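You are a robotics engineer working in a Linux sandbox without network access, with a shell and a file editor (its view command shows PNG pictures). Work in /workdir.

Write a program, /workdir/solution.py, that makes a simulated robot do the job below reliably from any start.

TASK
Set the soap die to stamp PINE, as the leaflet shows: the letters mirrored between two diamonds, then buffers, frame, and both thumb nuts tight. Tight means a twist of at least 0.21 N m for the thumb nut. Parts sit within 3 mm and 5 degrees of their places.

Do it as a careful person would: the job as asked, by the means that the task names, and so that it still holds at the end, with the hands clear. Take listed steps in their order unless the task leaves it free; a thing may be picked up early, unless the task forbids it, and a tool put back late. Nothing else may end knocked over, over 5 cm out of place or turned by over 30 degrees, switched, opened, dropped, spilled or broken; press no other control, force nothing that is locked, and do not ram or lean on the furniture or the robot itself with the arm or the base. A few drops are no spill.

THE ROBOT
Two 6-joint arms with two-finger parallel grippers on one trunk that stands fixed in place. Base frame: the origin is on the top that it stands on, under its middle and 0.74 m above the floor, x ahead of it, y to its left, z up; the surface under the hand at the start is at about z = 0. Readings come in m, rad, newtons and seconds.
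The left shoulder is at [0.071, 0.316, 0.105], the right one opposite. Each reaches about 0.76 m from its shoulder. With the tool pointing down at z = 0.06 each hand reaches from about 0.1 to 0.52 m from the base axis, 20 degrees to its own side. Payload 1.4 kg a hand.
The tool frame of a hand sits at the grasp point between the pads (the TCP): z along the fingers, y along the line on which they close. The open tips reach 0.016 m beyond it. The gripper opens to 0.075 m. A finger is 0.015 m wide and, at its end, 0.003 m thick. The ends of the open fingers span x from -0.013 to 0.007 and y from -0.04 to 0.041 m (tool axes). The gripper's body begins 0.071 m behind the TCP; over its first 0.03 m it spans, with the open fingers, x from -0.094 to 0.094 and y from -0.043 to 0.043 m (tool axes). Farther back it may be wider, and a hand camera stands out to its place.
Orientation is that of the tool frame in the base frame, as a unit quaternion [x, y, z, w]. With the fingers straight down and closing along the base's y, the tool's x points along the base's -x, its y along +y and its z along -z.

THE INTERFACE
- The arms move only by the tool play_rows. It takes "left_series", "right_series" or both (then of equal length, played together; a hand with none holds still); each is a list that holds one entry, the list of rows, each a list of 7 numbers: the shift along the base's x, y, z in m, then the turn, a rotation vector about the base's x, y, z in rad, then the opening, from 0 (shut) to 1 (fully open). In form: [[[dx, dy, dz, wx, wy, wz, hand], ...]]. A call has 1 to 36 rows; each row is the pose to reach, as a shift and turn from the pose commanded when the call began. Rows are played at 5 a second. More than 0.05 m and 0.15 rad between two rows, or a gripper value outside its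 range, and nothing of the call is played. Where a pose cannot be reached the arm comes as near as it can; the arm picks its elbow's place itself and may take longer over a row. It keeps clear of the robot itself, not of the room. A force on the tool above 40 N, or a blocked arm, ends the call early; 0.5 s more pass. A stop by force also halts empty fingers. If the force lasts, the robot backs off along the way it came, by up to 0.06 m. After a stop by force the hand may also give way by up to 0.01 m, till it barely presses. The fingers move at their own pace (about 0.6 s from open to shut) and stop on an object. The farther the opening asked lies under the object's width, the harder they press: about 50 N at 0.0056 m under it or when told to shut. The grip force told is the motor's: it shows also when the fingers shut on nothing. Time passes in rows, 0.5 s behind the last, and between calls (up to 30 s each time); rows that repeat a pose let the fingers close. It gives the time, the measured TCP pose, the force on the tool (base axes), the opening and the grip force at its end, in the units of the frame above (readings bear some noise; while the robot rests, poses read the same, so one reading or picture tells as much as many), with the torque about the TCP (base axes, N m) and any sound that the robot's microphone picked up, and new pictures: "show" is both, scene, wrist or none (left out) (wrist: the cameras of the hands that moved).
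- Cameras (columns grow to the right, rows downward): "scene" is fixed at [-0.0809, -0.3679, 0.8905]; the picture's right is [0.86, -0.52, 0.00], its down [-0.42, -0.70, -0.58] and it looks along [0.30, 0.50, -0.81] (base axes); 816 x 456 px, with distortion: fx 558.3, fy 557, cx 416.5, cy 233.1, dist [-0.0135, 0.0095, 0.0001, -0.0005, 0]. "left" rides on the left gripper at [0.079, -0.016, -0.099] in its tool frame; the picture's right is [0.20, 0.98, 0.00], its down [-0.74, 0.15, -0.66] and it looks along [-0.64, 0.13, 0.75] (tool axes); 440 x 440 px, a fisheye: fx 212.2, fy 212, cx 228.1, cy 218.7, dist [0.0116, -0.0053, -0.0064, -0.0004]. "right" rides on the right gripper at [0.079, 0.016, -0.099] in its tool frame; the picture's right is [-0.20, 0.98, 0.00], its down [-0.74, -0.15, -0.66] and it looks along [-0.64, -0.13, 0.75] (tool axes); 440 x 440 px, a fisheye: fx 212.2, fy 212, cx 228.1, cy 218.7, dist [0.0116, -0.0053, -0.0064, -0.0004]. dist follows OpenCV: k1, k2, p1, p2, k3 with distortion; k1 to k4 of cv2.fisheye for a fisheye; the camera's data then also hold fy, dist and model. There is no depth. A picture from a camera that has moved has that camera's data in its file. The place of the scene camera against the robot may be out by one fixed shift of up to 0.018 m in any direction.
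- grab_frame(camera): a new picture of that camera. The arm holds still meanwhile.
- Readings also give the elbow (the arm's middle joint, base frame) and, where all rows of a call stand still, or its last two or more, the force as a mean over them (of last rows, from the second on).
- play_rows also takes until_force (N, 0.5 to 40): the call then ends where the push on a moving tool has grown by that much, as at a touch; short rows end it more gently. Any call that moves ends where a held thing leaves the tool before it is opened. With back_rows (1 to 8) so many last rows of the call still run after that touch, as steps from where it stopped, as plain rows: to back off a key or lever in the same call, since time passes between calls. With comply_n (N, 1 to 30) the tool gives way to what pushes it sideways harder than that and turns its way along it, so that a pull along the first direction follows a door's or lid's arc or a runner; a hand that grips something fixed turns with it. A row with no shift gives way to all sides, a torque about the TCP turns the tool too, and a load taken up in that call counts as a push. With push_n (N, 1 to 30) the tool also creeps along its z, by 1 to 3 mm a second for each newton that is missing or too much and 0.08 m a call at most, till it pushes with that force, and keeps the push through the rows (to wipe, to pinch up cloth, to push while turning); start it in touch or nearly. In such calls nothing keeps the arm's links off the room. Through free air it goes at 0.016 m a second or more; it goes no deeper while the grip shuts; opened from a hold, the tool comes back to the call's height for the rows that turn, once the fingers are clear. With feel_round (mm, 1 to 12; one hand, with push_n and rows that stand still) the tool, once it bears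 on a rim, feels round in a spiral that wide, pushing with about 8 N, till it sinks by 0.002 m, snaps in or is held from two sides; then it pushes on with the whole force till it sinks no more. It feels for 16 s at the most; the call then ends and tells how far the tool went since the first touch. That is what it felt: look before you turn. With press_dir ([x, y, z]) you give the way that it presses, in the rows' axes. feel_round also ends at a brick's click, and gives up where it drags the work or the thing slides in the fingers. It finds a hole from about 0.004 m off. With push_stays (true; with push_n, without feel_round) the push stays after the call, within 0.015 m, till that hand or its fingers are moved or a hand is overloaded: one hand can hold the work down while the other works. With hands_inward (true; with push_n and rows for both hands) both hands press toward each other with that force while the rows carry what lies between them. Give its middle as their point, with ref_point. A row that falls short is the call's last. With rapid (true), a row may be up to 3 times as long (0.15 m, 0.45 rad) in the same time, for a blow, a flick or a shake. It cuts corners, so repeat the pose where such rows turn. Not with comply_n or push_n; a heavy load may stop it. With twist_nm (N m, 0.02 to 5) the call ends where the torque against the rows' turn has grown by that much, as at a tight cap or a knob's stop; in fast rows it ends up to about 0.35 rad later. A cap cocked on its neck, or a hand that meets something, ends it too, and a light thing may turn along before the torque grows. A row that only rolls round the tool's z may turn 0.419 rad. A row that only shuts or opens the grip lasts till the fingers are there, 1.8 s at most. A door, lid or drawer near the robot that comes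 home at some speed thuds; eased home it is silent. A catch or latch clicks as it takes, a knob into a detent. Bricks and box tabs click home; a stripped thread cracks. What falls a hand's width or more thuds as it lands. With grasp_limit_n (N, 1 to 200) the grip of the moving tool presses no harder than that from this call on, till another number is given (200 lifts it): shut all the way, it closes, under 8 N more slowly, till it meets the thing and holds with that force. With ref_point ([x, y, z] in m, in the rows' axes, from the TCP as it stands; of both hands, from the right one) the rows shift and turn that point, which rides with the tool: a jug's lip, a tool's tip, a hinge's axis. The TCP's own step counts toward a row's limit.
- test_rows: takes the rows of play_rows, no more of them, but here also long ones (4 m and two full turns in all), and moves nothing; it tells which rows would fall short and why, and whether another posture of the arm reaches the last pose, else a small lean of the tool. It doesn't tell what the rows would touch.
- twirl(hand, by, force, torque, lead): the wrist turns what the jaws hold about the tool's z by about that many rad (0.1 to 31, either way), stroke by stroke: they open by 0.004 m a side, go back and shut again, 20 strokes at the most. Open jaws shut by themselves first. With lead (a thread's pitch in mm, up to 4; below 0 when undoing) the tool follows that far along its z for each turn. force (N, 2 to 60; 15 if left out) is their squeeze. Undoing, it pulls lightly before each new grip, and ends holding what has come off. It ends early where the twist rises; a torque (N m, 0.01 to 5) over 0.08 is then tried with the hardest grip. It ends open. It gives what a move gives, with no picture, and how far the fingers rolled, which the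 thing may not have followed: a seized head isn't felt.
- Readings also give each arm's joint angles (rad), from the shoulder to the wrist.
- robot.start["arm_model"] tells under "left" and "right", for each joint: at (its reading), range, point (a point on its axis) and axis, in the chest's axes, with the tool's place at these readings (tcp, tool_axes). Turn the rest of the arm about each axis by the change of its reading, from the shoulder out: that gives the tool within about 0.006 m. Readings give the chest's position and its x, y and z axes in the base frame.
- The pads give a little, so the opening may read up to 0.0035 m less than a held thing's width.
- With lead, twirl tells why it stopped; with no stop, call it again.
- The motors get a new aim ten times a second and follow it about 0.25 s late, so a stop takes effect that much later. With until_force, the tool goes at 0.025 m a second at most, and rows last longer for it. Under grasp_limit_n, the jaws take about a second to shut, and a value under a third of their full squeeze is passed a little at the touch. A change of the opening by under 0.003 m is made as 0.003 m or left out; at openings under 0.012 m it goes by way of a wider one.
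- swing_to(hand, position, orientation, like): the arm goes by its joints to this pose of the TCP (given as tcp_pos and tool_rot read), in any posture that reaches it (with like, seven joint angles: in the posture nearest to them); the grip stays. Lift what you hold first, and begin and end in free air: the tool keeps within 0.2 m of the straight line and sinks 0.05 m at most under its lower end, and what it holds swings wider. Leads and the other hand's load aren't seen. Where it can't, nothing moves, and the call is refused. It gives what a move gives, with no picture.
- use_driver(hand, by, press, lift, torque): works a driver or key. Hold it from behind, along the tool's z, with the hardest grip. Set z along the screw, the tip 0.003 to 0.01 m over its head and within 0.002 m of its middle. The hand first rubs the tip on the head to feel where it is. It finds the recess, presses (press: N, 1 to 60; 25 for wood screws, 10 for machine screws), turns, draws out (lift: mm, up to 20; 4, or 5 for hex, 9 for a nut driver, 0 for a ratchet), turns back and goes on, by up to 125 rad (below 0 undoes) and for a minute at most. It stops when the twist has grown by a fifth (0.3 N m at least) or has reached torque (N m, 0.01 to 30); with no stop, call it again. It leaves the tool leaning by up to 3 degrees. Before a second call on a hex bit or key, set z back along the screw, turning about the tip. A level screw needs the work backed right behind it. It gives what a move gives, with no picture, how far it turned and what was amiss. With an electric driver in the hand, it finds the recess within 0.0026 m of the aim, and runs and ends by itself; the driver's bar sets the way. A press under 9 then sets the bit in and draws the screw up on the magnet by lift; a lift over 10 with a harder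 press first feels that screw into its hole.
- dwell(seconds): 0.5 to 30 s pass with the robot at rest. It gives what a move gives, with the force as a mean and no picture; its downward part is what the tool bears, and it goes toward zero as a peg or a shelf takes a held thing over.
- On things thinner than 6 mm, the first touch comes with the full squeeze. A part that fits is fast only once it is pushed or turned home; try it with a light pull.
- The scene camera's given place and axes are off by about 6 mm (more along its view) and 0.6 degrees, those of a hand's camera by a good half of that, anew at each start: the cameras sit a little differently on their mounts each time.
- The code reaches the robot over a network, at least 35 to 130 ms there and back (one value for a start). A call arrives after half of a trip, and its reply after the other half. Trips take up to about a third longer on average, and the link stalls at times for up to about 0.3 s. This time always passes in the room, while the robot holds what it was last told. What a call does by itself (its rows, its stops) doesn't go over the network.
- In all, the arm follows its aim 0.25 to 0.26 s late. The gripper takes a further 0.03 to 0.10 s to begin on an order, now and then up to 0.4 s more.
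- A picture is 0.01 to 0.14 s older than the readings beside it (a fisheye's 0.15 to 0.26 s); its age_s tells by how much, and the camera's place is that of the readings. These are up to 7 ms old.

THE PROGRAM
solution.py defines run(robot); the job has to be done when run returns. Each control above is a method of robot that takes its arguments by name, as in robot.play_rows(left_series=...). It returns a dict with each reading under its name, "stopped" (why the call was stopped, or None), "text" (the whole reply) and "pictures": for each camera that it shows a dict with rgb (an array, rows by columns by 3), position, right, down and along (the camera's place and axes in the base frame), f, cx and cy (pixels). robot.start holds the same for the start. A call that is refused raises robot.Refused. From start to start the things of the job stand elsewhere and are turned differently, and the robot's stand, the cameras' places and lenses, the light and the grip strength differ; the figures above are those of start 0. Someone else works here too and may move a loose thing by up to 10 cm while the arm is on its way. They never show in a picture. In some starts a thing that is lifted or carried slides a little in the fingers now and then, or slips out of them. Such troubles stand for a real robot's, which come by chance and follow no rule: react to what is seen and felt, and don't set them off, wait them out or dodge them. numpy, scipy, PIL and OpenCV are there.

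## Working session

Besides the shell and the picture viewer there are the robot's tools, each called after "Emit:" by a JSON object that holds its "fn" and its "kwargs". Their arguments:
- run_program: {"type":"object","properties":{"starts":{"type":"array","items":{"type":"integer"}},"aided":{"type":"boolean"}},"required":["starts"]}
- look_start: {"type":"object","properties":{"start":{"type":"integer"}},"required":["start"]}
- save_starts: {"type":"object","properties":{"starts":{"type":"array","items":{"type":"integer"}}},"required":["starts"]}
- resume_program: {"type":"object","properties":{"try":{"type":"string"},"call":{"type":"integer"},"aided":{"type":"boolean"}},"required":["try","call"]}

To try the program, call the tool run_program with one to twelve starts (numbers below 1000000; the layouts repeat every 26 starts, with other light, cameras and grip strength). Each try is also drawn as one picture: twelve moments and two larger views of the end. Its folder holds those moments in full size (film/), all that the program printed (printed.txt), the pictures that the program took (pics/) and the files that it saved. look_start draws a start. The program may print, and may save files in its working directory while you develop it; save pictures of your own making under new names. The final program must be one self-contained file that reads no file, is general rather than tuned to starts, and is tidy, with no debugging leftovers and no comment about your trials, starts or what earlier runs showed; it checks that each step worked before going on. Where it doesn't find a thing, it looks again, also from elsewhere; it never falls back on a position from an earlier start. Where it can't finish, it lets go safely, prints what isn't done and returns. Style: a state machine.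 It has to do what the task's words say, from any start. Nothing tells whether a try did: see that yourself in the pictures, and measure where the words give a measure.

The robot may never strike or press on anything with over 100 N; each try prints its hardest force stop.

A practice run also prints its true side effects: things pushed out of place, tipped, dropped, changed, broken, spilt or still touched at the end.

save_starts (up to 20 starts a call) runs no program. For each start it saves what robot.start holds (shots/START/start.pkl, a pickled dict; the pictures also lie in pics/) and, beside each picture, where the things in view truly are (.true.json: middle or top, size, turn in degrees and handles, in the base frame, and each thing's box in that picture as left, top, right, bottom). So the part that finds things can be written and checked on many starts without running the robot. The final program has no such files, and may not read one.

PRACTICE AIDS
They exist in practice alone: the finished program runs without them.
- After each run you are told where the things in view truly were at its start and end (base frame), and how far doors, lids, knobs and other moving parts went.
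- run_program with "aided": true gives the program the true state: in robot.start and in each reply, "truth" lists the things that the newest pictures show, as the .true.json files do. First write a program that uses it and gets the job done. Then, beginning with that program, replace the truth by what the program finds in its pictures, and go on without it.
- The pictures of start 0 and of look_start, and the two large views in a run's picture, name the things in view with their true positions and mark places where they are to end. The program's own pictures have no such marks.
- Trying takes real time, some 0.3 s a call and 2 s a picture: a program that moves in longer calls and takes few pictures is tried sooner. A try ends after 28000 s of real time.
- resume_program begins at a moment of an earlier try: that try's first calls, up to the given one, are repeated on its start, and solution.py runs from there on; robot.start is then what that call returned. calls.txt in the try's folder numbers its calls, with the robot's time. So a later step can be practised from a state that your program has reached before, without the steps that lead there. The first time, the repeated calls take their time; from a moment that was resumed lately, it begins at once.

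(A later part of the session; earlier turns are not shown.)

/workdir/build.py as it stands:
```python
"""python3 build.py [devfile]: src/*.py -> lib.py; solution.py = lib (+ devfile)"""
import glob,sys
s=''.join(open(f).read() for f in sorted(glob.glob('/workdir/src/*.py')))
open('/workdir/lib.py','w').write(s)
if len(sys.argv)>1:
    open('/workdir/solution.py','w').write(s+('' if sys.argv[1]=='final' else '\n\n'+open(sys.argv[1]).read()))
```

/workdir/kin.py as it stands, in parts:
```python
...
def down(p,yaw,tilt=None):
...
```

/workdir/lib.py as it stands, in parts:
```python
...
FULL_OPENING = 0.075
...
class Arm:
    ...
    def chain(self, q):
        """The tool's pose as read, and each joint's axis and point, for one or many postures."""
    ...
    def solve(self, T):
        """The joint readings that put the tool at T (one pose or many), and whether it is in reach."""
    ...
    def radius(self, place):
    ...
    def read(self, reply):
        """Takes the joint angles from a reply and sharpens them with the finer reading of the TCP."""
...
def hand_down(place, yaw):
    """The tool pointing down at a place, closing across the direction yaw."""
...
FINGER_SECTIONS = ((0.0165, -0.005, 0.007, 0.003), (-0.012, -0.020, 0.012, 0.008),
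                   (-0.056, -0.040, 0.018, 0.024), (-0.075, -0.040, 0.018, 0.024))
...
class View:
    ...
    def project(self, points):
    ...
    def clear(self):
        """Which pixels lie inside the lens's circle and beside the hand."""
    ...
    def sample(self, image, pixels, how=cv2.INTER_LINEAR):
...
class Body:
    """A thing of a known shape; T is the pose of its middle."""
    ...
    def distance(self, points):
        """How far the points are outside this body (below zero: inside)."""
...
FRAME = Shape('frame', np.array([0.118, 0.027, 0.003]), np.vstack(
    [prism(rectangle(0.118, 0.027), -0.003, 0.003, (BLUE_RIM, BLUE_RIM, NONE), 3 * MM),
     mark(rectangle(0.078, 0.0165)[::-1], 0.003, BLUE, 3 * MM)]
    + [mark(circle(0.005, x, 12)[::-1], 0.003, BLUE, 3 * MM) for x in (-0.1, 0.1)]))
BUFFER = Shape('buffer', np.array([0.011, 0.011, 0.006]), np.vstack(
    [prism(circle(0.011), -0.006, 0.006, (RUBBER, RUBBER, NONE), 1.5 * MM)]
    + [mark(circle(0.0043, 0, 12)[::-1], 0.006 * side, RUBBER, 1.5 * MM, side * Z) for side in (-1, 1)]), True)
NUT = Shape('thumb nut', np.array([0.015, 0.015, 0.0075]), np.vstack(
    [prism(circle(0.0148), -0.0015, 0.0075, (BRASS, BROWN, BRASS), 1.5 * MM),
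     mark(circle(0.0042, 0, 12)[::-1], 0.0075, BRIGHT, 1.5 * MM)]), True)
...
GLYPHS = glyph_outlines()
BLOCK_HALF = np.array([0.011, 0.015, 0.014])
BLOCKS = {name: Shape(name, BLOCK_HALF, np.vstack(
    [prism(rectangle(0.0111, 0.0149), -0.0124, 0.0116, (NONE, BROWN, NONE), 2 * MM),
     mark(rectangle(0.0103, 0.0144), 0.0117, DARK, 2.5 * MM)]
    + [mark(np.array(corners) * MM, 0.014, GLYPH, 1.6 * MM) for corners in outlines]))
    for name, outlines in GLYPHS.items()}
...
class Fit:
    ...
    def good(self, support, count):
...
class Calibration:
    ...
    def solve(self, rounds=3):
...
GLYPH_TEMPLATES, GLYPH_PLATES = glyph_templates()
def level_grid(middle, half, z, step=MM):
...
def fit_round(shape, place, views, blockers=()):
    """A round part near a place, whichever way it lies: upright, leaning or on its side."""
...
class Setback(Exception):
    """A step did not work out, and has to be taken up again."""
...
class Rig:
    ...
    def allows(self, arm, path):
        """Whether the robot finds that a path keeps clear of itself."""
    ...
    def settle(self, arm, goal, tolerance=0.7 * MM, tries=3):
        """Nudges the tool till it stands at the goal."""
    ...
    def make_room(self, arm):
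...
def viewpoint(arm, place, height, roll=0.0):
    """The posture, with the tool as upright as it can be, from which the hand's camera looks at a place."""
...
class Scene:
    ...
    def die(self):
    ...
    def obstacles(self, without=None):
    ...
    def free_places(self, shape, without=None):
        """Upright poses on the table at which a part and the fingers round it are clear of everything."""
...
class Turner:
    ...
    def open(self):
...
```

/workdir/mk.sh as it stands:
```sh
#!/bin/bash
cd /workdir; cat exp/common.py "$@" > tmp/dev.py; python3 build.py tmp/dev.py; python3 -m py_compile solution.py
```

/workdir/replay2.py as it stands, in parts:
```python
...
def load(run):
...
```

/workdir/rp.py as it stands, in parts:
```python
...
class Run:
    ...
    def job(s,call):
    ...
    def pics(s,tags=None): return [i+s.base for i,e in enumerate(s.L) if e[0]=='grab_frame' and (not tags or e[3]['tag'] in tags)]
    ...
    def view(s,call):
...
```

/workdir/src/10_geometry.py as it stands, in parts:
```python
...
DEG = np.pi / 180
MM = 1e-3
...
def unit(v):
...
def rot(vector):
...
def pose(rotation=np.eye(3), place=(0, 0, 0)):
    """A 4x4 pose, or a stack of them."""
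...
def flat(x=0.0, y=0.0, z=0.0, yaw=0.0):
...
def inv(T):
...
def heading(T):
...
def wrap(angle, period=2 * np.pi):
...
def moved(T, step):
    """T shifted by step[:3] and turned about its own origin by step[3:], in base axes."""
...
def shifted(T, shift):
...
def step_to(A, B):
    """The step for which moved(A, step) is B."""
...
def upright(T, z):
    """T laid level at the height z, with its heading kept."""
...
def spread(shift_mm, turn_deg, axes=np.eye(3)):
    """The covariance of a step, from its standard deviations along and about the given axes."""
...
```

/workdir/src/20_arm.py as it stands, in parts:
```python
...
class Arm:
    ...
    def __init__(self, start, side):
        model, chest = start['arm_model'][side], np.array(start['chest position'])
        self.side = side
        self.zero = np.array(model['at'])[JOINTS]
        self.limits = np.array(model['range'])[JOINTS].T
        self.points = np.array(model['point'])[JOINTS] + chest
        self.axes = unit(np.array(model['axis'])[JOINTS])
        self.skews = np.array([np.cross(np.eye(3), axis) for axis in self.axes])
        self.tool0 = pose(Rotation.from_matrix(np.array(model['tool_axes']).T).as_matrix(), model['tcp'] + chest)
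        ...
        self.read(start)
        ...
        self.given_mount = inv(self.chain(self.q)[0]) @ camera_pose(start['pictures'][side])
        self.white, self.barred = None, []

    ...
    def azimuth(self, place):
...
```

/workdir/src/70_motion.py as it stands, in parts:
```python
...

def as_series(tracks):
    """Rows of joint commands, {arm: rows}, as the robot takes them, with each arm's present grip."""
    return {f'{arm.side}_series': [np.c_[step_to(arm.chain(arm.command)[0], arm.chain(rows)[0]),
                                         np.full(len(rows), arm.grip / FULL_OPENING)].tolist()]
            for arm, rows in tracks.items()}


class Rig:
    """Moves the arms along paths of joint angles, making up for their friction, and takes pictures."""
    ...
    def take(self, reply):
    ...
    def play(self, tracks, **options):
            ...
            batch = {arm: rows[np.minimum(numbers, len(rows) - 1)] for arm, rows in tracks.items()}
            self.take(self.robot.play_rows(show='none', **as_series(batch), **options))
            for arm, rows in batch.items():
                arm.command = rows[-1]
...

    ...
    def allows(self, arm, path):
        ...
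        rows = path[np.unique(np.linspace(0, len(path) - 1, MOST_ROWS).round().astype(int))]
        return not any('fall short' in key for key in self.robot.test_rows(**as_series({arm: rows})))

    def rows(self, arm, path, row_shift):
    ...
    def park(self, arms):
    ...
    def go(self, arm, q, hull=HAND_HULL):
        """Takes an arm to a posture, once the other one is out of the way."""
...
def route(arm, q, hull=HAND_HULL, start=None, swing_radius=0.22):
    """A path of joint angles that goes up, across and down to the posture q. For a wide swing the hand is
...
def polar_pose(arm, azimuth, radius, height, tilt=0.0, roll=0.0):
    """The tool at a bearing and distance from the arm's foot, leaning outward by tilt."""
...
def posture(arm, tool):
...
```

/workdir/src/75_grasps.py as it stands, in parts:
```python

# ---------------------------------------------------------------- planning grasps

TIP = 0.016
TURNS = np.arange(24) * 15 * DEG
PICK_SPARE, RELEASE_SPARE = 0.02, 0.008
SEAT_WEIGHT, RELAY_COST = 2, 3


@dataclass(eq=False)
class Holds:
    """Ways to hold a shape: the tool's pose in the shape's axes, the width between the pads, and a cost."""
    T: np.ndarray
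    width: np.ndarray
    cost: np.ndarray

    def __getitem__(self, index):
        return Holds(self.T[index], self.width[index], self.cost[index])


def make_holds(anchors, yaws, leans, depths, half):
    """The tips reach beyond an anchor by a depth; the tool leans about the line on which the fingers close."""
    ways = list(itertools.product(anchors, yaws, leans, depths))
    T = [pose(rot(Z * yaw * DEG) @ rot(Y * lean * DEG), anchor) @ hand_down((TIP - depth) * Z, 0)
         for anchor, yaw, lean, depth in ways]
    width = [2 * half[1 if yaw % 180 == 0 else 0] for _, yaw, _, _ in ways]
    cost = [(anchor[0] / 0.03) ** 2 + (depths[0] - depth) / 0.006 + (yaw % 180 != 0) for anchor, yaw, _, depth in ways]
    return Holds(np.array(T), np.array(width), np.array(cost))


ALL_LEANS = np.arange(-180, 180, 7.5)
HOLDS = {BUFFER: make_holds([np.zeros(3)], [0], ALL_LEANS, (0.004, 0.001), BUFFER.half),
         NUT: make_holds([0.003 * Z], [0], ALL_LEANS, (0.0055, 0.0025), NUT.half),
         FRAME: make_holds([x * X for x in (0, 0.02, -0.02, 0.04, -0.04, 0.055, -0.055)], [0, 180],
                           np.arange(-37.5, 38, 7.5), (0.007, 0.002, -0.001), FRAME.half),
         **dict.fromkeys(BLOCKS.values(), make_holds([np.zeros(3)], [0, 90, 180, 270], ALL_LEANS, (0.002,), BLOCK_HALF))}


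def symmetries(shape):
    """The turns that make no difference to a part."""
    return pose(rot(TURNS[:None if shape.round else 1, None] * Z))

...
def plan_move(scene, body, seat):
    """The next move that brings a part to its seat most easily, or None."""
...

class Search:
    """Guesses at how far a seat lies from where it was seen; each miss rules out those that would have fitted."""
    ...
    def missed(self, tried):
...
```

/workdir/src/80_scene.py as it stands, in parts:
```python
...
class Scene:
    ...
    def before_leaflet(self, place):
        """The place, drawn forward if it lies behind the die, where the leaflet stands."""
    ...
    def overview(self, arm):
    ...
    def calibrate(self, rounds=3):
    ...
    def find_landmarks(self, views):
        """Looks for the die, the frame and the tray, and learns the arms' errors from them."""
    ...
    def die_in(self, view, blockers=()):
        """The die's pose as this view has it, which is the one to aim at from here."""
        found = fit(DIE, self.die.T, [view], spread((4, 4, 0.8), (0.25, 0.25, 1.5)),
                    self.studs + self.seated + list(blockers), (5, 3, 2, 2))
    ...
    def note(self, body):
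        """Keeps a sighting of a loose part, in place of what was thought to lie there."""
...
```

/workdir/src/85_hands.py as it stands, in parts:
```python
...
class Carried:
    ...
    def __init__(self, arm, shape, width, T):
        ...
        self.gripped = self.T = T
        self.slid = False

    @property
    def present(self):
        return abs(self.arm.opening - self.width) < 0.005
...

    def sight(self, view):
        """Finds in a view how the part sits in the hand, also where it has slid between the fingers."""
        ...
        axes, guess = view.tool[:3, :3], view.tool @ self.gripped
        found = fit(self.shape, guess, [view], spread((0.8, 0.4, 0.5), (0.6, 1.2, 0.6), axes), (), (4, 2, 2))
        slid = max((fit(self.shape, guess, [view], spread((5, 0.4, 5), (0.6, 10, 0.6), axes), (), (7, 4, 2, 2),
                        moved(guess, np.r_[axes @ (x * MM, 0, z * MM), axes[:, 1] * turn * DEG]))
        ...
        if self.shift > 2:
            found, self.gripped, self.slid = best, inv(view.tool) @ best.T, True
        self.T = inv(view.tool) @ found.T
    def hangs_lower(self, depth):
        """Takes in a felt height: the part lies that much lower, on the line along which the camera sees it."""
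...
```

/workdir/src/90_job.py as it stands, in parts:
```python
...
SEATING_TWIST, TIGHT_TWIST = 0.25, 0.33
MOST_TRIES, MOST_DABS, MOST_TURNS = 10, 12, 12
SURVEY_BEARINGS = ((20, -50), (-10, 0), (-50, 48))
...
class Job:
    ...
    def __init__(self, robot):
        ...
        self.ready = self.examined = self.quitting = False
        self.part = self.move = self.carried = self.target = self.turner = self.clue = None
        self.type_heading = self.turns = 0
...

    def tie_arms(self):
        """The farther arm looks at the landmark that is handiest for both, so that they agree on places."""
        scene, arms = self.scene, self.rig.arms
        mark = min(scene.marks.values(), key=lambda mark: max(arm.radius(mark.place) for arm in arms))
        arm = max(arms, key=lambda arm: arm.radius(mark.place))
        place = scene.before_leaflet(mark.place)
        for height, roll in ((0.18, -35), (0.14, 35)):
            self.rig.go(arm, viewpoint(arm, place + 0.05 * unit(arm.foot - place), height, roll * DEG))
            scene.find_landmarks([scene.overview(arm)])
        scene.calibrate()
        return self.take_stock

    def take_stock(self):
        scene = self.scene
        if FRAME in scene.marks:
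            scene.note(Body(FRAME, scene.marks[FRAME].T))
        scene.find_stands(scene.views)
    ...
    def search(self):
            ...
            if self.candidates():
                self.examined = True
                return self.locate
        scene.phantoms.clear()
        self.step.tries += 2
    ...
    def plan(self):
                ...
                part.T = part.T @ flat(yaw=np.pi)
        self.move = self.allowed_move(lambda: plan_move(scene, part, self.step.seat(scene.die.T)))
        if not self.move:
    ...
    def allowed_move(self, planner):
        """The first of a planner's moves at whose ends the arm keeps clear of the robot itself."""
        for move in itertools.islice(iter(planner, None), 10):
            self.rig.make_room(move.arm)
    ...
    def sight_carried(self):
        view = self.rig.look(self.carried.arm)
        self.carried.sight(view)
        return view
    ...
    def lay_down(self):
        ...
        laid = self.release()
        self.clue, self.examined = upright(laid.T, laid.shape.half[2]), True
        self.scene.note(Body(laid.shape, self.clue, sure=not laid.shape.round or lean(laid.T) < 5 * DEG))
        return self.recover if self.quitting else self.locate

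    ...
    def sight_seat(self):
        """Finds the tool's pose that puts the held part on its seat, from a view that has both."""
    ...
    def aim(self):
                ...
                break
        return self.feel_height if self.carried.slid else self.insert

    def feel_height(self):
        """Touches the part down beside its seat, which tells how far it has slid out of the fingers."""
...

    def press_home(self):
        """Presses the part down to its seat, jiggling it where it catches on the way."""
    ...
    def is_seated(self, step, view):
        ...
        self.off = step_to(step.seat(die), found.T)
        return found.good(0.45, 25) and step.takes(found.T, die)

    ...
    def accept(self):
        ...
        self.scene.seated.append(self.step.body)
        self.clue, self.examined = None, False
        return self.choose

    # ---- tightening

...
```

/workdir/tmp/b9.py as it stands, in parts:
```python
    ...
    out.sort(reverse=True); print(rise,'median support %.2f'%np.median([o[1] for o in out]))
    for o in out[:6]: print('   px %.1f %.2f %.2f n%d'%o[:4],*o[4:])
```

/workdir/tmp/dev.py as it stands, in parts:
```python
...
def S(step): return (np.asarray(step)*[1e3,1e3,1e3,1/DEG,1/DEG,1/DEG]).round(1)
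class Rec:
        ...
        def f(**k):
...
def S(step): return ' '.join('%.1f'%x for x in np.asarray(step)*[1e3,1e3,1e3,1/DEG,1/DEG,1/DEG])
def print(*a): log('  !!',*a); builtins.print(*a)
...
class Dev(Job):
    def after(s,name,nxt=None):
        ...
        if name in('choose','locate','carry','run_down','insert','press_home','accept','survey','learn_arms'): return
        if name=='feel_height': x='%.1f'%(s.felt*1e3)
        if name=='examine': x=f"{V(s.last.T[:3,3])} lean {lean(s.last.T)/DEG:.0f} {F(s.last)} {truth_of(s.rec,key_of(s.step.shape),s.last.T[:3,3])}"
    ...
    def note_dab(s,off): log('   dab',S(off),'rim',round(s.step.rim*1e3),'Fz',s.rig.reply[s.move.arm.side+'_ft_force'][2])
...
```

```bash
cd /workdir && python3 - <<'EOF'
import re
p='src/70_motion.py'; s=open(p).read()
s=s.replace('''def as_series(tracks):
    """Rows of joint commands, {arm: rows}, as the robot takes them, with each arm's present grip."""
    return {f'{arm.side}_series': [np.c_[step_to(arm.chain(arm.command)[0], arm.chain(rows)[0]),
                                         np.full(len(rows), arm.grip / FULL_OPENING)].tolist()]
            for arm, rows in tracks.items()}
''','''def as_series(arm, rows):
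    """Rows of joint commands as the robot takes them: shifts, turns that run on past half a turn, and the grip."""
    steps = step_to(arm.chain(arm.command)[0], arm.chain(rows)[0])
    for before, turn in zip(steps[:, 3:], steps[1:, 3:]):
        if np.linalg.norm(turn - before) > np.pi:
            turn -= 2 * np.pi * unit(turn)
    return [np.c_[steps, np.full(len(rows), arm.grip / FULL_OPENING)].tolist()]
''')
s=s.replace("""            self.take(self.robot.play_rows(show='none', **as_series(batch), **options))
""","""            series = {f'{arm.side}_series': as_series(arm, rows) for arm, rows in batch.items()}
            self.take(self.robot.play_rows(show='none', **series, **options))
""")
s=s.replace("""        return not any('fall short' in key for key in self.robot.test_rows(**as_series({arm: rows})))
""","""        reply = self.robot.test_rows(**{f'{arm.side}_series': as_series(arm, rows)})
        return not any('fall short' in key for key in reply)
""")
open(p,'w').write(s)
EOF
cat > exp/e20.py <<'EOF'
def run(robot):
    rig=Rig(robot); arm=rig.arms[1]; rig.park(rig.arms); out=[]
    for roll in (-100,100,-100):
        rig.go(arm,posture(arm,polar_pose(arm,-15*DEG,.25,.12,0,roll*DEG))); builtins.print(roll,(arm.q/DEG).round())
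    rig.go(arm,posture(arm,polar_pose(arm,-15*DEG,.24,.1)))
    for r in (.08,.10,.12,.14,.16,.19):
        for tilt,side in ((30,0),(15,0),(0,0),(-15,0),(-30,0),(-45,0),(0,30),(0,-30),(-25,30),(-25,-30)):
            for roll in (-100,-75,-50,-25,0,25,50,75,100):
                T=flat(*arm.foot[:2],0,-15*DEG)@moved(moved(hand_down((r,0,.022),roll*DEG),(0,0,0,0,-tilt*DEG,0)),(0,0,0,side*DEG,0,0))
                q,ok=arm.solve(T)
                res=None
                if ok:
                    path=route(arm,q); rows=path[np.unique(np.linspace(0,len(path)-1,36).round().astype(int))]
                    rep=robot.test_rows(right_series=as_series(arm,rows)); res=next((str(v) for k,v in rep.items() if 'fall short' in k),'')
                out.append((r,tilt,side,roll,q,res))
    pickle.dump(out,open('map.pkl','wb'))
EOF
./mk.sh exp/e20.py
```

```text
(no output)
```

Emit:
{"fn": "run_program", "kwargs": {"starts": [23], "aided": true}}

```text
start 23: the program ran to its end; ended at 85 s after 512 calls; force stops 0; side effects: none; picture: runs/022_start23/film.png
truly, at the start (base frame, m): letter n type block middle [0.239, 0.091, 0.019], turned -80.0 degrees; diamond type block middle [0.246, 0.036, 0.019], turned -85.0 degrees; letter p type block middle [0.253, -0.02, 0.019], turned 95.0 degrees; letter e type block middle [0.308, 0.044, 0.019], turned -87.0 degrees; letter i type block middle [0.315, -0.012, 0.019], turned -82.0 degrees; diamond type block middle [0.376, -0.004, 0.019], turned -79.0 degrees; die frame middle [0.327, -0.559, 0.017], turned -106.0 degrees; rubber buffer middle [0.156, -0.329, 0.01], turned 7.0 degrees; rubber buffer middle [0.185, -0.419, 0.014], turned -76.0 degrees; thumb nut middle [0.199, -0.473, 0.016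], turned -76.0 degrees; thumb nut middle [0.212, -0.528, 0.016], turned -76.0 degrees; peg board middle [0.192, -0.446, 0.008], turned -76.0 degrees; frame rest middle [0.327, -0.559, 0.007], turned -106.0 degrees; letter t type block middle [0.362, 0.107, 0.019], turned 98.0 degrees; letter l type block middle [0.301, 0.099, 0.019], turned -81.0 degrees; letter h type block middle [0.369, 0.051, 0.019], turned -86.0 degrees
truly, at the end (base frame, m): letter n type block middle [0.239, 0.091, 0.019], turned -80.0 degrees; diamond type block middle [0.246, 0.036, 0.019], turned -85.0 degrees; letter p type block middle [0.253, -0.02, 0.019], turned 95.0 degrees; letter e type block middle [0.308, 0.044, 0.019], turned -87.0 degrees; letter i type block middle [0.315, -0.012, 0.019], turned -82.0 degrees; diamond type block middle [0.376, -0.004, 0.019], turned -79.0 degrees; die frame middle [0.327, -0.559, 0.017], turned -106.0 degrees; rubber buffer middle [0.156, -0.329, 0.01], turned 7.0 degrees; rubber buffer middle [0.185, -0.419, 0.014], turned -76.0 degrees; thumb nut middle [0.199, -0.473, 0.016], turned -76.0 degrees; thumb nut middle [0.212, -0.528, 0.016], turned -76.0 degrees; peg board middle [0.192, -0.446, 0.008], turned -76.0 degrees; frame rest middle [0.327, -0.559, 0.007], turned -106.0 degrees; letter l type block middle [0.301, 0.099, 0.019], turned -81.0 degrees; letter t type block middle [0.362, 0.107, 0.019], turned 98.0 degrees; soap die leaflet middle [0.619, -0.246, 0.133], turned -95.0 degrees
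-100 [-25.  -5. 110.  74.  90.  90.]
100 [ -5.  -4. 110.  74.  90. -90.]
-100 [-25.  -5. 110.  74.  91.  90.]
```

```bash
cd /workdir && cat > tmp/c2.py <<'EOF'
import pickle,numpy as np,collections,re
M=pickle.load(open('runs/022_start23/map.pkl','rb'))
rows=collections.OrderedDict()
for r,t,s,roll,q,res in M:
    c='-' if res is None else 'o' if res=='' else 'B' if 'body' in res else 'x'
    rows.setdefault((t,s),{}).setdefault(r,'');rows[(t,s)][r]+=c
print('tilt side  '+'       '.join('%.2f'%r for r in rows[(0,0)]))
for k,v in rows.items(): print('%4d %4d  '%k+'  '.join(v.values()))
print(collections.Counter(re.sub(r'[\d.]+','',res.split('(')[1])[:60] for *_,res in M if res))
EOF
./py tmp/c2.py
```

```text
tilt side  0.08       0.10       0.12       0.14       0.16       0.19
  30    0  BBBBBBBBB  BBBBBBBBB  BBBBBBBBB  BBoBBBBBB  oooBBBBoo  ooooBBooo
  15    0  BBBBBBBBB  BBBBBBBBB  BBBBBBBBB  BBoBBBBoB  ooooBBooo  ooooooooo
   0    0  BBBBBBBBB  BBBBBBBBB  BBooBBoBB  ooooBBooo  ooooooooo  ooooooooo
 -15    0  BBBoBBBBB  BBooBBoBB  ooooBBooo  ooooooooo  ooooooooo  ooooooooo
 -30    0  BBBoBBBBB  BBoooooBB  ooooooooo  ooooooooo  ooooooooo  ooooooooo
 -45    0  BBBoooBBB  ooooooooo  ooooooooo  ooooooooo  ooooooooo  ---------
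   0   30  BBBBBBBB-  BBBBBBBB-  BooBBooB-  oooBBooo-  oooooooo-  oooooooo-
   0  -30  -BBBBBBBB  -BBoBBBBB  -BoooBBoo  -ooooBBoo  -oooooooo  -oooooooo
 -25   30  BBBBBoBB-  BBoooooo-  oooooooo-  oooooooo-  oooooooo-  oooooooo-
 -25  -30  -BBooBBBB  -ooooooBB  -oooooooo  -oooooooo  -oooooooo  -oooooooo
Counter({"row : the arm would meet the robot's body; short by  m and  ": 196})
```

```bash
cd /workdir && cat > tmp/c3.py <<'EOF'
from rp import *
from scipy.optimize import differential_evolution
M=[m for m in pickle.load(open('runs/022_start23/map.pkl','rb')) if m[5] is not None]
arm=Run('021_start23').arms['right']; T=arm.chain(np.array([m[4] for m in M]))[0]; bad=np.array([bool(m[5]) for m in M])
def rad(p): return arm.radius(T[:,:3,3]+T[:,:3,:3]@np.array(p))
def score(v): return np.minimum(rad((v[0],v[1],v[2]))-v[3],rad((v[4],0,v[5]))-v[6])
def loss(v): return np.mean(1/(1+np.exp(np.clip(np.where(bad,-1,1)*score(v)/.002,-30,30))))
b=differential_evolution(loss,[(.03,.13),(-.03,.03),(-.2,-.03),(.02,.15),(-.05,.05),(-.25,0),(.03,.18)],seed=1,maxiter=150)
print((b.x*1e3).round(),b.fun,'false ok',((score(b.x)>0)&bad).sum(),'false bad',((score(b.x)<0)&~bad).sum(),len(M))
for v in ([.079,.016,-.099,.07,0,-.1,.105],[.079,.016,-.099,.065,0,-.1,.11],[.079,.016,-.099,.06,0,-.1,.115]): print(v,((score(v)>0)&bad).sum(),((score(v)<0)&~bad).sum())
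EOF
./py tmp/c3.py
```

```text
[  87.   19. -109.   77.  -34.  -55.  135.] 0.04239176922816301 false ok 10 false bad 8 507
[0.079, 0.016, -0.099, 0.07, 0, -0.1, 0.105] 72 2
[0.079, 0.016, -0.099, 0.065, 0, -0.1, 0.11] 82 2
[0.079, 0.016, -0.099, 0.06, 0, -0.1, 0.115] 75 4
```

```bash
cd /workdir && cat src/10_geometry.py | sed -n 1,93p
```

```text
import contextlib
import itertools
from dataclasses import dataclass

import cv2
import numpy as np
from scipy.spatial.transform import Rotation

DEG = np.pi / 180
MM = 1e-3
X, Y, Z = np.eye(3)


# ---------------------------------------------------------------- geometry

def unit(v):
    return v / (np.linalg.norm(v, axis=-1, keepdims=True) + 1e-12)


def rot(vector):
    return Rotation.from_rotvec(vector).as_matrix()


def pose(rotation=np.eye(3), place=(0, 0, 0)):
    """A 4x4 pose, or a stack of them."""
    rotation = np.asarray(rotation)
    T = np.zeros(rotation.shape[:-2] + (4, 4))
    T[..., :3, :3], T[..., :3, 3], T[..., 3, 3] = rotation, place, 1
    return T


def flat(x=0.0, y=0.0, z=0.0, yaw=0.0):
    return pose(rot(Z * yaw), (x, y, z))


def inv(T):
    back = np.swapaxes(T[..., :3, :3], -1, -2)
    return pose(back, -(back @ T[..., :3, 3:])[..., 0])


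def apply(T, points):
    return np.asarray(points) @ T[:3, :3].T + T[:3, 3]


def heading(T):
    return np.arctan2(T[1, 0], T[0, 0])


def wrap(angle, period=2 * np.pi):
    return (angle + period / 2) % period - period / 2


def angle_between(a, b):
    return np.arccos(np.clip(np.dot(unit(a), unit(b)), -1, 1))


def lean(T):
    return np.arccos(np.clip(T[..., 2, 2], -1, 1))


def moved(T, step):
    """T shifted by step[:3] and turned about its own origin by step[3:], in base axes."""
    step = np.asarray(step, float)
    return pose(rot(step[..., 3:]) @ T[..., :3, :3], T[..., :3, 3] + step[..., :3])


def shifted(T, shift):
    return pose(T[..., :3, :3], T[..., :3, 3] + shift)


def step_to(A, B):
    """The step for which moved(A, step) is B."""
    turn = Rotation.from_matrix(B[..., :3, :3] @ np.swapaxes(A[..., :3, :3], -1, -2)).as_rotvec()
    return np.concatenate([B[..., :3, 3] - A[..., :3, 3], turn], -1)


def upright(T, z):
    """T laid level at the height z, with its heading kept."""
    return flat(T[0, 3], T[1, 3], z, heading(T))


def spread(shift_mm, turn_deg, axes=np.eye(3)):
    """The covariance of a step, from its standard deviations along and about the given axes."""
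    deviations = np.r_[np.broadcast_to(shift_mm, 3) * MM, np.broadcast_to(turn_deg, 3) * DEG]
    both = np.kron(np.eye(2), axes)
    return both @ np.diag(deviations ** 2) @ both.T


def lever(offset):
    """The matrix that carries a small step over to a point at this offset."""
    M = np.eye(6)
    M[:3, 3:] = np.cross(np.eye(3), offset).T
    return M
```

```bash
cd /workdir && python3 - <<'EOF'
p='src/75_grasps.py'; s=open(p).read()
tail=s[s.index('class Search:'):]
head='''

# ---------------------------------------------------------------- planning grasps

TIP = 0.016
TURNS = np.arange(24) * 15 * DEG
PICK_SPARE, RELEASE_SPARE = 0.02, 0.008
SEAT_WEIGHT, RELAY_COST, COST_MARGIN = 2, 3, 6
# Points of the hand, and how far each has to stay from the axis of the arm's foot.
FOOT_GUARDS = (((0.087, 0.019, -0.109), 0.077), ((-0.034, 0, -0.055), 0.135))


@dataclass(eq=False)
class Holds:
    """Ways to hold a shape: the tool's pose in the shape's axes, the width between the pads, and a cost."""
    T: np.ndarray
    width: np.ndarray
    cost: np.ndarray


def turned(*vectors):
    """Poses that are turned by these rotation vectors, given in degrees."""
    return pose(rot(np.array(vectors) * DEG))


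def make_holds(half, anchors, ways, leans, depths):
    """The tips reach beyond an anchor by a depth; the tool leans about the line on which the fingers close."""
    holds = list(itertools.product(anchors, turned(*ways), leans, depths))
    T = np.array([shifted(way, anchor * X) @ pose(rot(Y * lean * DEG)) @ hand_down((TIP - depth) * Z, 0)
                  for anchor, way, lean, depth in holds])
    cost = np.array([(anchor / 0.03) ** 2 + (depths[0] - depth) / 0.006 for anchor, _, _, depth in holds])
    return Holds(T, np.round(2 * np.abs(T[:, :3, 1]) @ half, 4), cost + 1 - np.abs(T[:, 1, 1]))


ALL_LEANS = np.arange(-180, 180, 7.5)
HOLDS = {BUFFER: make_holds(BUFFER.half, [0], [0 * Z, 90 * X], ALL_LEANS, (0.004, 0.001)),
         NUT: make_holds(NUT.half, [0], [0 * Z], ALL_LEANS, (0.0025, -0.0005)),
         FRAME: make_holds(FRAME.half, (0, 0.02, -0.02, 0.04, -0.04, 0.055, -0.055), [0 * Z, 180 * Z],
                           np.arange(-37.5, 38, 7.5), (0.007, 0.002, -0.001)),
         **dict.fromkeys(BLOCKS.values(), make_holds(BLOCK_HALF, [0], np.outer((0, 90, 180, 270), Z), ALL_LEANS, [0.002]))}
UPRIGHT = turned(0 * Z)
ON_ITS_SIDE = {BUFFER: turned(90 * Y), **dict.fromkeys(BLOCKS.values(), turned(90 * X, -90 * X, 90 * Y, -90 * Y))}
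TIPS = turned(0 * Z, 25 * X, -25 * X, 25 * Y, -25 * Y)


def symmetries(shape):
    """The turns that make no difference to a part."""
    turns = pose(rot(TURNS[:None if shape.round else 1, None] * Z))
    return np.vstack([turns, turns @ turned(180 * X)]) if shape is BUFFER else turns


def resting(shape, T):
    """The poses, moved up or down till the part touches the table."""
    up = np.abs(T[..., 2, :3])
    reach = shape.half[0] * np.hypot(up[..., 0], up[..., 1]) if shape.round else up[..., :2] @ shape.half[:2]
    return shifted(T, (reach + shape.half[2] * up[..., 2] - T[..., 2, 3])[..., None] * Z)


def hand_points(opening):
    """Points on the fingers and on the gripper's body."""
    sections = np.array(FINGER_SECTIONS[::-1]).T
    fingers = []
    for z in (TIP, 0.008, 0, -0.012, -0.03, -0.056):
        x0, x1, thick = (np.interp(z, sections[0], values) for values in sections[1:])
        fingers += [(x, side * (opening / 2 + y), z) for x in (x0 - 2 * MM, (x0 + x1) / 2, x1)
                    for side in (-1, 1) for y in (0, thick)]
    return np.array(fingers + [(x, y, -0.071) for x in (-0.094, -0.045, 0, 0.045, 0.094) for y in (-0.043, 0, 0.043)])


def clearance(tools, opening, obstacles):
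    """The least distances from the hand, at each tool pose, to the obstacles' sides and to the table."""
    points = hand_points(opening) @ np.swapaxes(tools[:, :3, :3], 1, 2) + tools[:, None, :3, 3]
    room = np.full(len(tools), 0.02)
    for body in obstacles:
        near = body.distance(tools[:, :3, 3]) < 0.15
        if near.any():
            room[near] = np.minimum(room[near], body.distance(points[near]).min(1))
    return room, points[..., 2].min(1)


def foot_room(arm, tools):
    """How much nearer to the arm's own foot the hand could come, from each tool pose."""
    mirror = np.array([1, np.sign(arm.given_mount[1, 3]), 1])
    return np.min([arm.radius(tools[:, :3, :3] @ (mirror * point) + tools[:, :3, 3]) - least
                   for point, least in FOOT_GUARDS], 0)


def tool_costs(arm, tools, opening, obstacles):
    """How awkward each tool pose is for the arm: infinite where it is out of reach or in the way of things."""
    cost = np.full(len(tools), np.inf)
    tilt, inward = np.arccos(np.clip(-tools[:, 2, 2], -1, 1)), foot_room(arm, tools)
    wrist = arm.radius(tools[:, :3, 3] - 0.2 * tools[:, :3, 2])
    live = np.nonzero((tilt < 46 * DEG) & (inward > -0.015) & (wrist < 0.56))[0]
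    if len(live):
        room, height = clearance(tools[live], opening, obstacles)
        keep = (room > 0.7 * MM) & (height > 0.7 * MM)
        live, room = live[keep], room[keep]
    if len(live):
        q, reached = arm.solve(tools[live])
        live, room, q = live[reached], room[reached], q[reached]
    if len(live):
        awkward = ((tilt[live] / (20 * DEG)) ** 2 + (q[:, 5] / (95 * DEG)) ** 4 + np.maximum(0, 1 - room / 0.005)
                   + np.maximum(0, 1.5 - inward[live] / 0.008) ** 2)
        cost[live] = np.where(arm.solve(shifted(tools[live], 0.02 * Z))[1], awkward, np.inf)
    return cost


def hold_costs(arm, places, holds, obstacles, spare, wanted=True):
    """The cost of each wanted hold (rows) at each pose of the part (columns), with the fingers open by spare."""
    cost = np.full((len(holds.T), len(places)), np.inf)
    for width in np.unique(holds.width):
        rows = (holds.width == width) & wanted
        tools = (places[None] @ holds.T[rows, None]).reshape(-1, 4, 4)
        costs = tool_costs(arm, tools, min(width + spare, FULL_OPENING), obstacles)
        for barred in arm.barred:
            costs[np.linalg.norm((tools - barred)[:, :3] * [0.05, 0.05, 0.05, 1], axis=(1, 2)) < 0.02] = np.inf
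        cost[rows] = costs.reshape(-1, len(places))
    return cost + holds.cost[:, None] / 2


@dataclass(eq=False)
class Move:
    """One arm takes a part from a pose to a goal: to its seat, or to a place from which it is better taken.
    There it is let go, and comes to lie at the pose rest."""
    cost: float
    arm: Arm
    start: np.ndarray
    hold: np.ndarray
    width: float
    goal: np.ndarray
    rest: np.ndarray = None

    @property
    def final(self):
        return self.rest is None


@dataclass(eq=False)
class Stage:
    """Goals for a part, how it rests at each, and the cost from there to the end for each arm and hold."""
    goals: np.ndarray
    rests: np.ndarray
    costs: dict


def promising(costs, margin):
    """For each arm in {arm: costs}, which holds come within a margin of the best of all."""
    least = min(cost.min() for cost in costs.values())
    return {arm: cost.min(1) < min(least + margin, np.inf) for arm, cost in costs.items()}


def lays(shape, places, attitudes, tips):
    """Poses in which to let a part go on the table, level or tipped a little, and how it then rests."""
    rests = resting(shape, (places[:, None] @ attitudes).reshape(-1, 4, 4))
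    goals = resting(shape, (places[:, None, None] @ tips @ attitudes[:, None]).reshape(-1, 4, 4))
    return goals, rests


class Planner:
    """Finds the next move that brings a part to its seat most easily, by way of the table where need be."""

    def __init__(self, scene, body, seat):
        self.scene, self.body, self.shape, self.arms = scene, body, body.shape, scene.rig.arms
        self.holds, self.obstacles = HOLDS[self.shape], scene.obstacles(without=body)
        self.starts, self.seats = (T @ symmetries(self.shape) for T in (body.T, seat))
        self.tips = TIPS if lean(body.T) > 20 * DEG else UPRIGHT
        self.picks = {arm: self.costs(arm, self.starts, PICK_SPARE) for arm in self.arms}

    def costs(self, arm, places, spare, wanted=True):
        return hold_costs(arm, places, self.holds, self.obstacles, spare, wanted)

    def cheapest(self, stage):
        moves = []
        for arm, costs in stage.costs.items():
            total = self.picks[arm].min(1)[:, None] + costs
            hold, goal = np.unravel_index(np.argmin(total), total.shape)
            moves.append(Move(total.min(), arm, self.starts[np.argmin(self.picks[arm][hold])], self.holds.T[hold],
                              self.holds.width[hold], stage.goals[goal], None if stage.rests is None else stage.rests[goal]))
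        return min(moves, key=lambda move: move.cost)

    def relay(self, after, places, attitudes, wanted):
        """The stage before another one, at which the part is set on the table with one of the wanted holds."""
        goals, rests = lays(self.shape, places, attitudes, self.tips)
        onward = promising(after.costs, COST_MARGIN)
        later = np.min([self.costs(arm, rests, PICK_SPARE, onward[arm]) + after.costs[arm].min(1)[:, None]
                        for arm in self.arms], (0, 1))
        if self.shape.round and attitudes is UPRIGHT:
            later = np.repeat(later.reshape(-1, len(TURNS)).min(1), len(TURNS))
        later = (later[:, None] + RELAY_COST + 2 * (lean(self.tips) > 0)).ravel()
        keep = later < later.min() + COST_MARGIN
        keep[np.argmin(later)] = True
        return Stage(goals[keep], np.repeat(rests, len(self.tips), 0)[keep],
                     {arm: self.costs(arm, goals[keep], RELEASE_SPARE, wanted[arm]) + later[keep] for arm in self.arms})

    def move(self):
        straight = self.holds.T[:, 2, 2] < -0.999 if self.shape is NUT else True
        seat = Stage(self.seats, None, {arm: SEAT_WEIGHT * self.costs(arm, self.seats, RELEASE_SPARE, straight)
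                                        for arm in self.arms})
        best = self.cheapest(seat)
        if best.cost < RELAY_COST + min(cost.min() for cost in seat.costs.values()):
            return best
        places = handy_places(self.scene, self.scene.free_places(self.shape, self.body))
        takes = promising(self.picks, 3 * COST_MARGIN)
        if len(places):
            best = min(best, self.cheapest(self.relay(seat, places, UPRIGHT, takes)), key=lambda move: move.cost)
        if len(places) and np.isinf(best.cost) and self.shape in ON_ITS_SIDE:
            self.tips = TIPS
            upright_stage = self.relay(seat, places, UPRIGHT, dict.fromkeys(self.arms, True))
            best = self.cheapest(self.relay(upright_stage, places, ON_ITS_SIDE[self.shape], takes))
        return best if np.isfinite(best.cost) else None


def plan_put_down(scene, carried):
    """The easiest move that puts a held part on the table, or None."""
    arm, shape = carried.arm, carried.shape
    places = handy_places(scene, scene.free_places(shape))
    hold = Holds(inv(carried.T)[None], np.array([carried.width]), np.zeros(1))
    for attitudes, tips in ((UPRIGHT, UPRIGHT), (UPRIGHT, TIPS), (ON_ITS_SIDE.get(shape, UPRIGHT), TIPS)) * bool(len(places)):
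        goals, rests = lays(shape, places, attitudes, tips)
        costs = hold_costs(arm, goals, hold, scene.obstacles(), RELEASE_SPARE)[0]
        best = np.argmin(costs)
        if np.isfinite(costs[best]):
            return Move(costs[best], arm, carried.body.T, hold.T[0], carried.width, goals[best], rests[best // len(tips)])


def handy_places(scene, places):
    """Of the free places, those at the few spots that are handiest for one arm or for both."""
    spots, chosen = np.unique(places[:, :3, 3], axis=0), []
    left, right = (np.maximum(np.abs(arm.radius(spots) - 0.28) - 0.05, 0) for arm in scene.rig.arms)
    for trouble, count in ((left + right, 4), (left, 7), (right, 10)):
        for spot in spots[np.argsort(trouble + 0.1 * np.linalg.norm(spots - scene.die.place, axis=1))]:
            if len(chosen) < count and all(np.linalg.norm(spot - other) > 0.03 for other in chosen):
                chosen.append(spot)
    return places[(places[:, None, :3, 3] == np.reshape(chosen, (-1, 3))).all(-1).any(-1)]


'''
open(p,'w').write(head+tail)
EOF
cat > tmp/c4.py <<'EOF'
import time,sys
from rp import *
def desc(m): return None if m is None else f"{m.arm.side} {'final' if m.final else 'RELAY'} cost {m.cost:.1f} w {m.width} tilt {np.degrees(np.arccos(-(m.start@m.hold)[2,2])):.0f}/{np.degrees(np.arccos(-(m.goal@m.hold)[2,2])):.0f} {(m.start[:3,3]*1e3).round()}->{(m.goal[:3,3]*1e3).round()} lean {lean(m.goal)/DEG:.0f} rest {'' if m.final else round(lean(m.rest)/DEG)}"
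def chain(j,body,seat,label):
    for k in range(4):
        t=time.time(); m=Planner(j.scene,body,seat).move(); print(label,k,'%.1fs'%(time.time()-t),desc(m))
        if m is None or m.final: break
        body=Body(body.shape,m.rest)
if __name__=='__main__':
    r=Run('021_start23'); j=r.job(340); sc=j.scene
    for a in j.rig.arms: a.barred=[]
    sc.loose=[b for b in sc.loose if np.linalg.norm(b.place-(.165,-.329,.012))>.02]
    v=[r.view(c) for c in r.pics(['examine'])[:2]]; f=fit_round(BUFFER,np.array([.165,-.329,.012]),v); print(f.T.round(2)[:3].tolist())
    chain(j,Body(BUFFER,f.T),j.steps[6].seat(sc.die.T),'buf')
    for b in sc.loose:
        if b.shape in (FRAME,NUT): chain(j,b,j.steps[8 if b.shape is FRAME else 9].seat(sc.die.T),b.shape.name)
    for att in (90*X,90*Y,180*X):
      for yaw in (0,90):
        chain(j,Body(BLOCKS['P'],resting(BLOCKS['P'],flat(.3,-.43,0,yaw*DEG)@turned(att)[0])),j.steps[0].seat(sc.die.T),f'P{att}{yaw}') if not sc.seated.clear() else 0
EOF
python3 build.py && ./py tmp/c4.py
```

```text
[[0.02, -0.99, -0.13, 0.16], [0.04, -0.12, 0.99, -0.33], [-1.0, -0.03, 0.04, 0.01]]
buf 0 1.3s left RELAY cost 11.3 w 0.022 tilt 43/20 [ 165. -329.   12.]->[140. 100.  10.] lean 25 rest 0
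buf 1 0.3s right final cost 0.8 w 0.022 tilt nan/0 [140. 100.   6.]->[ 326. -146.   26.] lean 0 rest 
frame 0 0.2s right final cost 0.7 w 0.054 tilt 0/0 [ 341. -557.   17.]->[ 327. -246.   35.] lean 0 rest 
thumb nut 0 0.1s right final cost 0.0 w 0.03 tilt 0/0 [ 210. -473.   15.]->[ 326. -146.   45.] lean 0 rest 
thumb nut 0 0.1s right final cost 0.0 w 0.03 tilt 0/0 [ 225. -527.   15.]->[ 326. -146.   45.] lean 0 rest 
P[90.  0.  0.]0 0 0.7s right RELAY cost 12.7 w 0.022 tilt 30/35 [ 300. -430.   15.]->[140. 100.  19.] lean 25 rest 0
P[90.  0.  0.]0 1 0.0s right final cost 1.3 w 0.03 tilt nan/0 [140. 100.  14.]->[ 328. -285.   26.] lean 0 rest 
P[90.  0.  0.]90 0 0.7s right RELAY cost 13.1 w 0.022 tilt 23/42 [ 300. -430.   15.]->[140. 100.  19.] lean 25 rest 0
P[90.  0.  0.]90 1 0.0s right final cost 1.3 w 0.03 tilt nan/0 [140. 100.  14.]->[ 328. -285.   26.] lean 0 rest 
P[ 0. 90.  0.]0 0 0.7s right RELAY cost 12.5 w 0.03 tilt 23/42 [ 300. -430.   11.]->[ 280. -440.   17.] lean 25 rest 0
P[ 0. 90.  0.]0 1 0.0s right final cost 1.7 w 0.03 tilt 0/0 [ 280. -440.   14.]->[ 328. -285.   26.] lean 0 rest 
P[ 0. 90.  0.]90 0 0.9s right RELAY cost 11.9 w 0.03 tilt 30/35 [ 300. -430.   11.]->[ 240. -180.   17.] lean 25 rest 0
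P[ 0. 90.  0.]90 1 0.0s right final cost 1.2 w 0.03 tilt 0/0 [ 240. -180.   14.]->[ 328. -285.   26.] lean 0 rest 
P[180.   0.   0.]0 0 16.0s right RELAY cost 21.9 w 0.03 tilt 30/35 [ 300. -430.   14.]->[ 240. -180.   16.] lean 115 rest 90
P[180.   0.   0.]0 1 1.0s right RELAY cost 11.6 w 0.03 tilt 30/35 [ 240. -180.   11.]->[ 240. -180.   17.] lean 25 rest 0
P[180.   0.   0.]0 2 0.0s right final cost 1.2 w 0.03 tilt 0/0 [ 240. -180.   14.]->[ 328. -285.   26.] lean 0 rest 
P[180.   0.   0.]90 0 15.7s right RELAY cost 21.9 w 0.03 tilt 30/35 [ 300. -430.   14.]->[320. 200.  16.] lean 115 rest 90
P[180.   0.   0.]90 1 0.8s left RELAY cost 11.6 w 0.03 tilt 30/35 [320. 200.  11.]->[160. -40.  17.] lean 25 rest 0
P[180.   0.   0.]90 2 0.0s right final cost 1.2 w 0.03 tilt 0/0 [160. -40.  14.]->[ 328. -285.   26.] lean 0 rest /workdir/tmp/c4.py:3: RuntimeWarning: invalid value encountered in arccos
  def desc(m): return None if m is None else f"{m.arm.side} {'final' if m.final else 'RELAY'} cost {m.cost:.1f} w {m.width} tilt {np.degrees(np.arccos(-(m.start@m.hold)[2,2])):.0f}/{np.degrees(np.arccos(-(m.goal@m.hold)[2,2])):.0f} {(m.start[:3,3]*1e3).round()}->{(m.goal[:3,3]*1e3).round()} lean {lean(m.goal)/DEG:.0f} rest {'' if m.final else round(lean(m.rest)/DEG)}"
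```

```bash
cd /workdir && python3 - <<'EOF'
def sub(p,*pairs):
    s=open(p).read()
    for a,b in pairs:
        assert s.count(a)==1,(p,a,s.count(a)); s=s.replace(a,b)
    open(p,'w').write(s)
open('/workdir/edit.py','w').write('''def sub(p,*pairs):
    p='/workdir/'+p; s=open(p).read()
    for a,b in pairs:
        assert s.count(a)==1,(p,a,s.count(a)); s=s.replace(a,b)
    open(p,'w').write(s)
''')
sub('src/20_arm.py',("self.white, self.barred = None, []","self.white, self.barred, self.mishaps = None, [], 0"))
sub('src/75_grasps.py',("self.costs(arm, self.starts, PICK_SPARE) for arm","self.costs(arm, self.starts, PICK_SPARE) + 1.5 * arm.mishaps for arm"))
sub('src/80_scene.py',("spread((4, 4, 0.8), (0.25, 0.25, 1.5))","spread((4, 4, 0.15), (0.08, 0.08, 1.5))"))
sub('src/85_hands.py',
 ("def sight(self, view):","def sight(self, view, blockers):"),
 ("(0.6, 1.2, 0.6), axes), (), (4, 2, 2))","(0.6, 1.2, 0.6), axes), blockers, (4, 2, 2))"),
 ("(0.6, 10, 0.6), axes), (), (7, 4, 2, 2),","(0.6, 10, 0.6), axes), blockers, (7, 4, 2, 2),"),
 ("        self.slid = False\n\n    @property\n    def present","\n    @property\n    def present"),
 ("found, self.gripped, self.slid = best, inv(view.tool) @ best.T, True","found, self.gripped = best, inv(view.tool) @ best.T"),
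 ("ray))\n        self.slid = False\n","ray))\n"))
s=open('src/90_job.py').read()
a=s.index('    def tie_arms(self):'); b=s.index('    def take_stock(self):')
s=s[:a]+'''    def tie_arms(self):
        """Each arm looks from above at every landmark within its reach, so that both agree on places."""
        rig, scene = self.rig, self.scene
        for arm in rig.arms:
            rig.make_room(arm)
            for mark in sorted(scene.marks.values(), key=lambda mark: arm.azimuth(mark.place)):
                place = scene.before_leaflet(mark.place)
                for back, height, roll in ((0.06, 0.18, -35), (0, 0.12, 35)) * bool(arm.radius(place) < 0.64):
                    q = viewpoint(arm, place + back * unit(arm.foot - place), height, roll * DEG)
                    if rig.allows(arm, route(arm, q)):
                        rig.go(arm, q)
                        scene.find_landmarks([scene.overview(arm)])
        scene.calibrate()
        return self.take_stock

'''+s[b:]
a=s.index('    def feel_height(self):'); b=s.index('    def press_home(self):')
s=s[:a]+'''    def dab(self, aim, above):
        """Lowers the part from a height till it bears on something. Returns how far it is off the aim."""
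        rig, arm, rim = self.rig, self.move.arm, self.step.rim
        rig.settle(arm, shifted(aim, (rim + above) * Z))
        rig.straight(arm, shifted(aim, (rim - DAB_DEPTH) * Z), 0.003)
        self.note_dab(step_to(self.target, arm.tool))
        return step_to(aim, arm.tool)

    def feel_height(self):
        """Touches the part down beside its seat, which tells its height better than a picture does, and
        how the tool drifts on its way down."""
        arm = self.move.arm
        off = self.dab(shifted(self.target, 0.006 * self.target[:3, 1]), 0.006)
        self.drift = 0.7 * off * SIDEWAYS
        self.felt = off[2] - self.step.rim + TOUCH_GIVE
        self.carried.hangs_lower(self.felt)
        self.rig.straight(arm, shifted(arm.tool, 0.005 * Z))
        self.sight_seat()
        return self.insert

    def insert(self):
        """Dabs the part at its seat, a little elsewhere after each miss, till it sinks in."""
        arm = self.move.arm
        search = Search(self.step.shape, self.move.goal[:3, :3])
        for dab in range(MOST_DABS):
            off = self.dab(moved(self.target, search.best() - self.drift), 2.5 * MM)
            if off[2] < self.step.rim - 3.7 * MM:
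                return self.start_thread if self.step.shape is NUT else self.press_home
            self.drift = (self.drift + off * SIDEWAYS) / 2
            search.missed(step_to(self.target, arm.tool))
            self.rig.straight(arm, shifted(arm.tool, 3.5 * MM * Z))
            if dab % 2 == 1:
                self.sight_seat()
        raise Setback('the part does not go in')

'''+s[b:]
open('src/90_job.py','w').write(s)
sub('src/90_job.py',
 ("MOST_TRIES, MOST_DABS","DAB_DEPTH, TOUCH_GIVE = 0.0065, 0.0005\nSIDEWAYS = np.array([1, 1, 0, 0, 0, 1])\nMOST_TRIES, MOST_DABS"),
 ("self.target = self.turner = self.clue = None","self.target = self.drift = self.turner = self.clue = None"),
 ("lambda: plan_move(scene, part, self.step.seat(scene.die.T))","lambda: Planner(scene, part, self.step.seat(scene.die.T)).move()"),
 ("iter(planner, None), 10)","iter(planner, None), 20)"),
 ("            self.examined = True\n            raise Setback('the part is not where it was')","            self.examined = True\n            self.move.arm.mishaps += 1\n            raise Setback('the part is not where it was')"),
 ("self.carried.sight(view)","self.carried.sight(view, self.scene.obstacles())"),
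 ("""        self.clue, self.examined = upright(laid.T, laid.shape.half[2]), True
        self.scene.note(Body(laid.shape, self.clue, sure=not laid.shape.round or lean(laid.T) < 5 * DEG))
""","""        self.clue, self.examined = shifted(move.rest, (laid.place - move.goal[:3, 3]) * [1, 1, 0]), True
        self.scene.note(Body(laid.shape, self.clue, sure=lean(laid.T) < 5 * DEG))
"""),
 ("return self.feel_height if self.carried.slid else self.insert","return self.feel_height"),
 ("found.good(0.45, 25) and step.takes","found.good(0.45, 14) and step.takes"),
 ("        self.clue, self.examined = None, False\n","        self.clue, self.examined = None, False\n        for arm in self.rig.arms:\n            arm.barred, arm.mishaps = [], 0\n"),
)
sub('exp/dev.py',("x='%.1f'%(s.felt*1e3)","x='%.1f'%(s.felt*1e3)+' drift '+S(s.drift)"))
EOF
cat > tmp/c5.py <<'EOF'
import sys
from rp import *
def matches(view,middle,z):
    patch = view.sample(view.colour, view.project(level_grid(middle, 0.025, z)))[..., 1]
    windows = np.lib.stride_tricks.sliding_window_view(patch, (37, 37)).reshape(-1, 37 * 37)
    variance = (windows ** 2) @ GLYPH_PLATES.T - (windows @ GLYPH_PLATES.T) ** 2 / GLYPH_PLATES.sum(1)
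    m = windows @ GLYPH_TEMPLATES.T / np.sqrt(np.repeat(variance, len(GLYPHS), 1) + 2e4)
    return m.reshape(15,15,36,8)
res=[]
for k in (0,1,2,5,7,14,19,23):
    r=Run(f'021_start{k}'); cs=r.pics(['check'])[:6]
    for i,c in enumerate(cs):
        v=r.view(c); j=r.job(c-1); st=next(s for s in j.steps if not s.body)
        if st.shape.round: continue
        die=j.scene.die_in(v); T=st.seat(die); m=matches(v,T[:3,3],T[2,3]+.013)
        best=m.max((0,1,2)); g=list(GLYPHS).index(st.shape.name); o=np.argsort(-best); other=o[o!=g][0]
        t=np.argmax(m[...,g].max((0,1)))*10
        res.append((best[g]-best[other],best[g],k,st.shape.name,list(GLYPHS)[other],round(wrap(t*DEG-heading(T))/DEG)))
res.sort()
for x in res[:10]: print('%.2f %.2f'%x[:2],*x[2:])
print(len(res),np.median([x[0] for x in res]),min(x[1] for x in res),[x[3:] for x in res if abs(x[5])>15 and x[3] in 'PE'])
EOF
python3 build.py && ./py tmp/c5.py
```

```text
0.11 0.84 14 N H -176
0.14 0.87 23 N H 179
0.15 0.91 23 I T 179
0.15 0.91 7 I T 180
0.15 0.92 2 I T 180
0.15 0.95 0 I T 180
0.16 0.93 2 N H 179
0.16 0.94 1 N H 178
0.16 0.94 19 I T 178
0.16 0.94 14 I T -175
48 0.29655668 0.8361141 []
```

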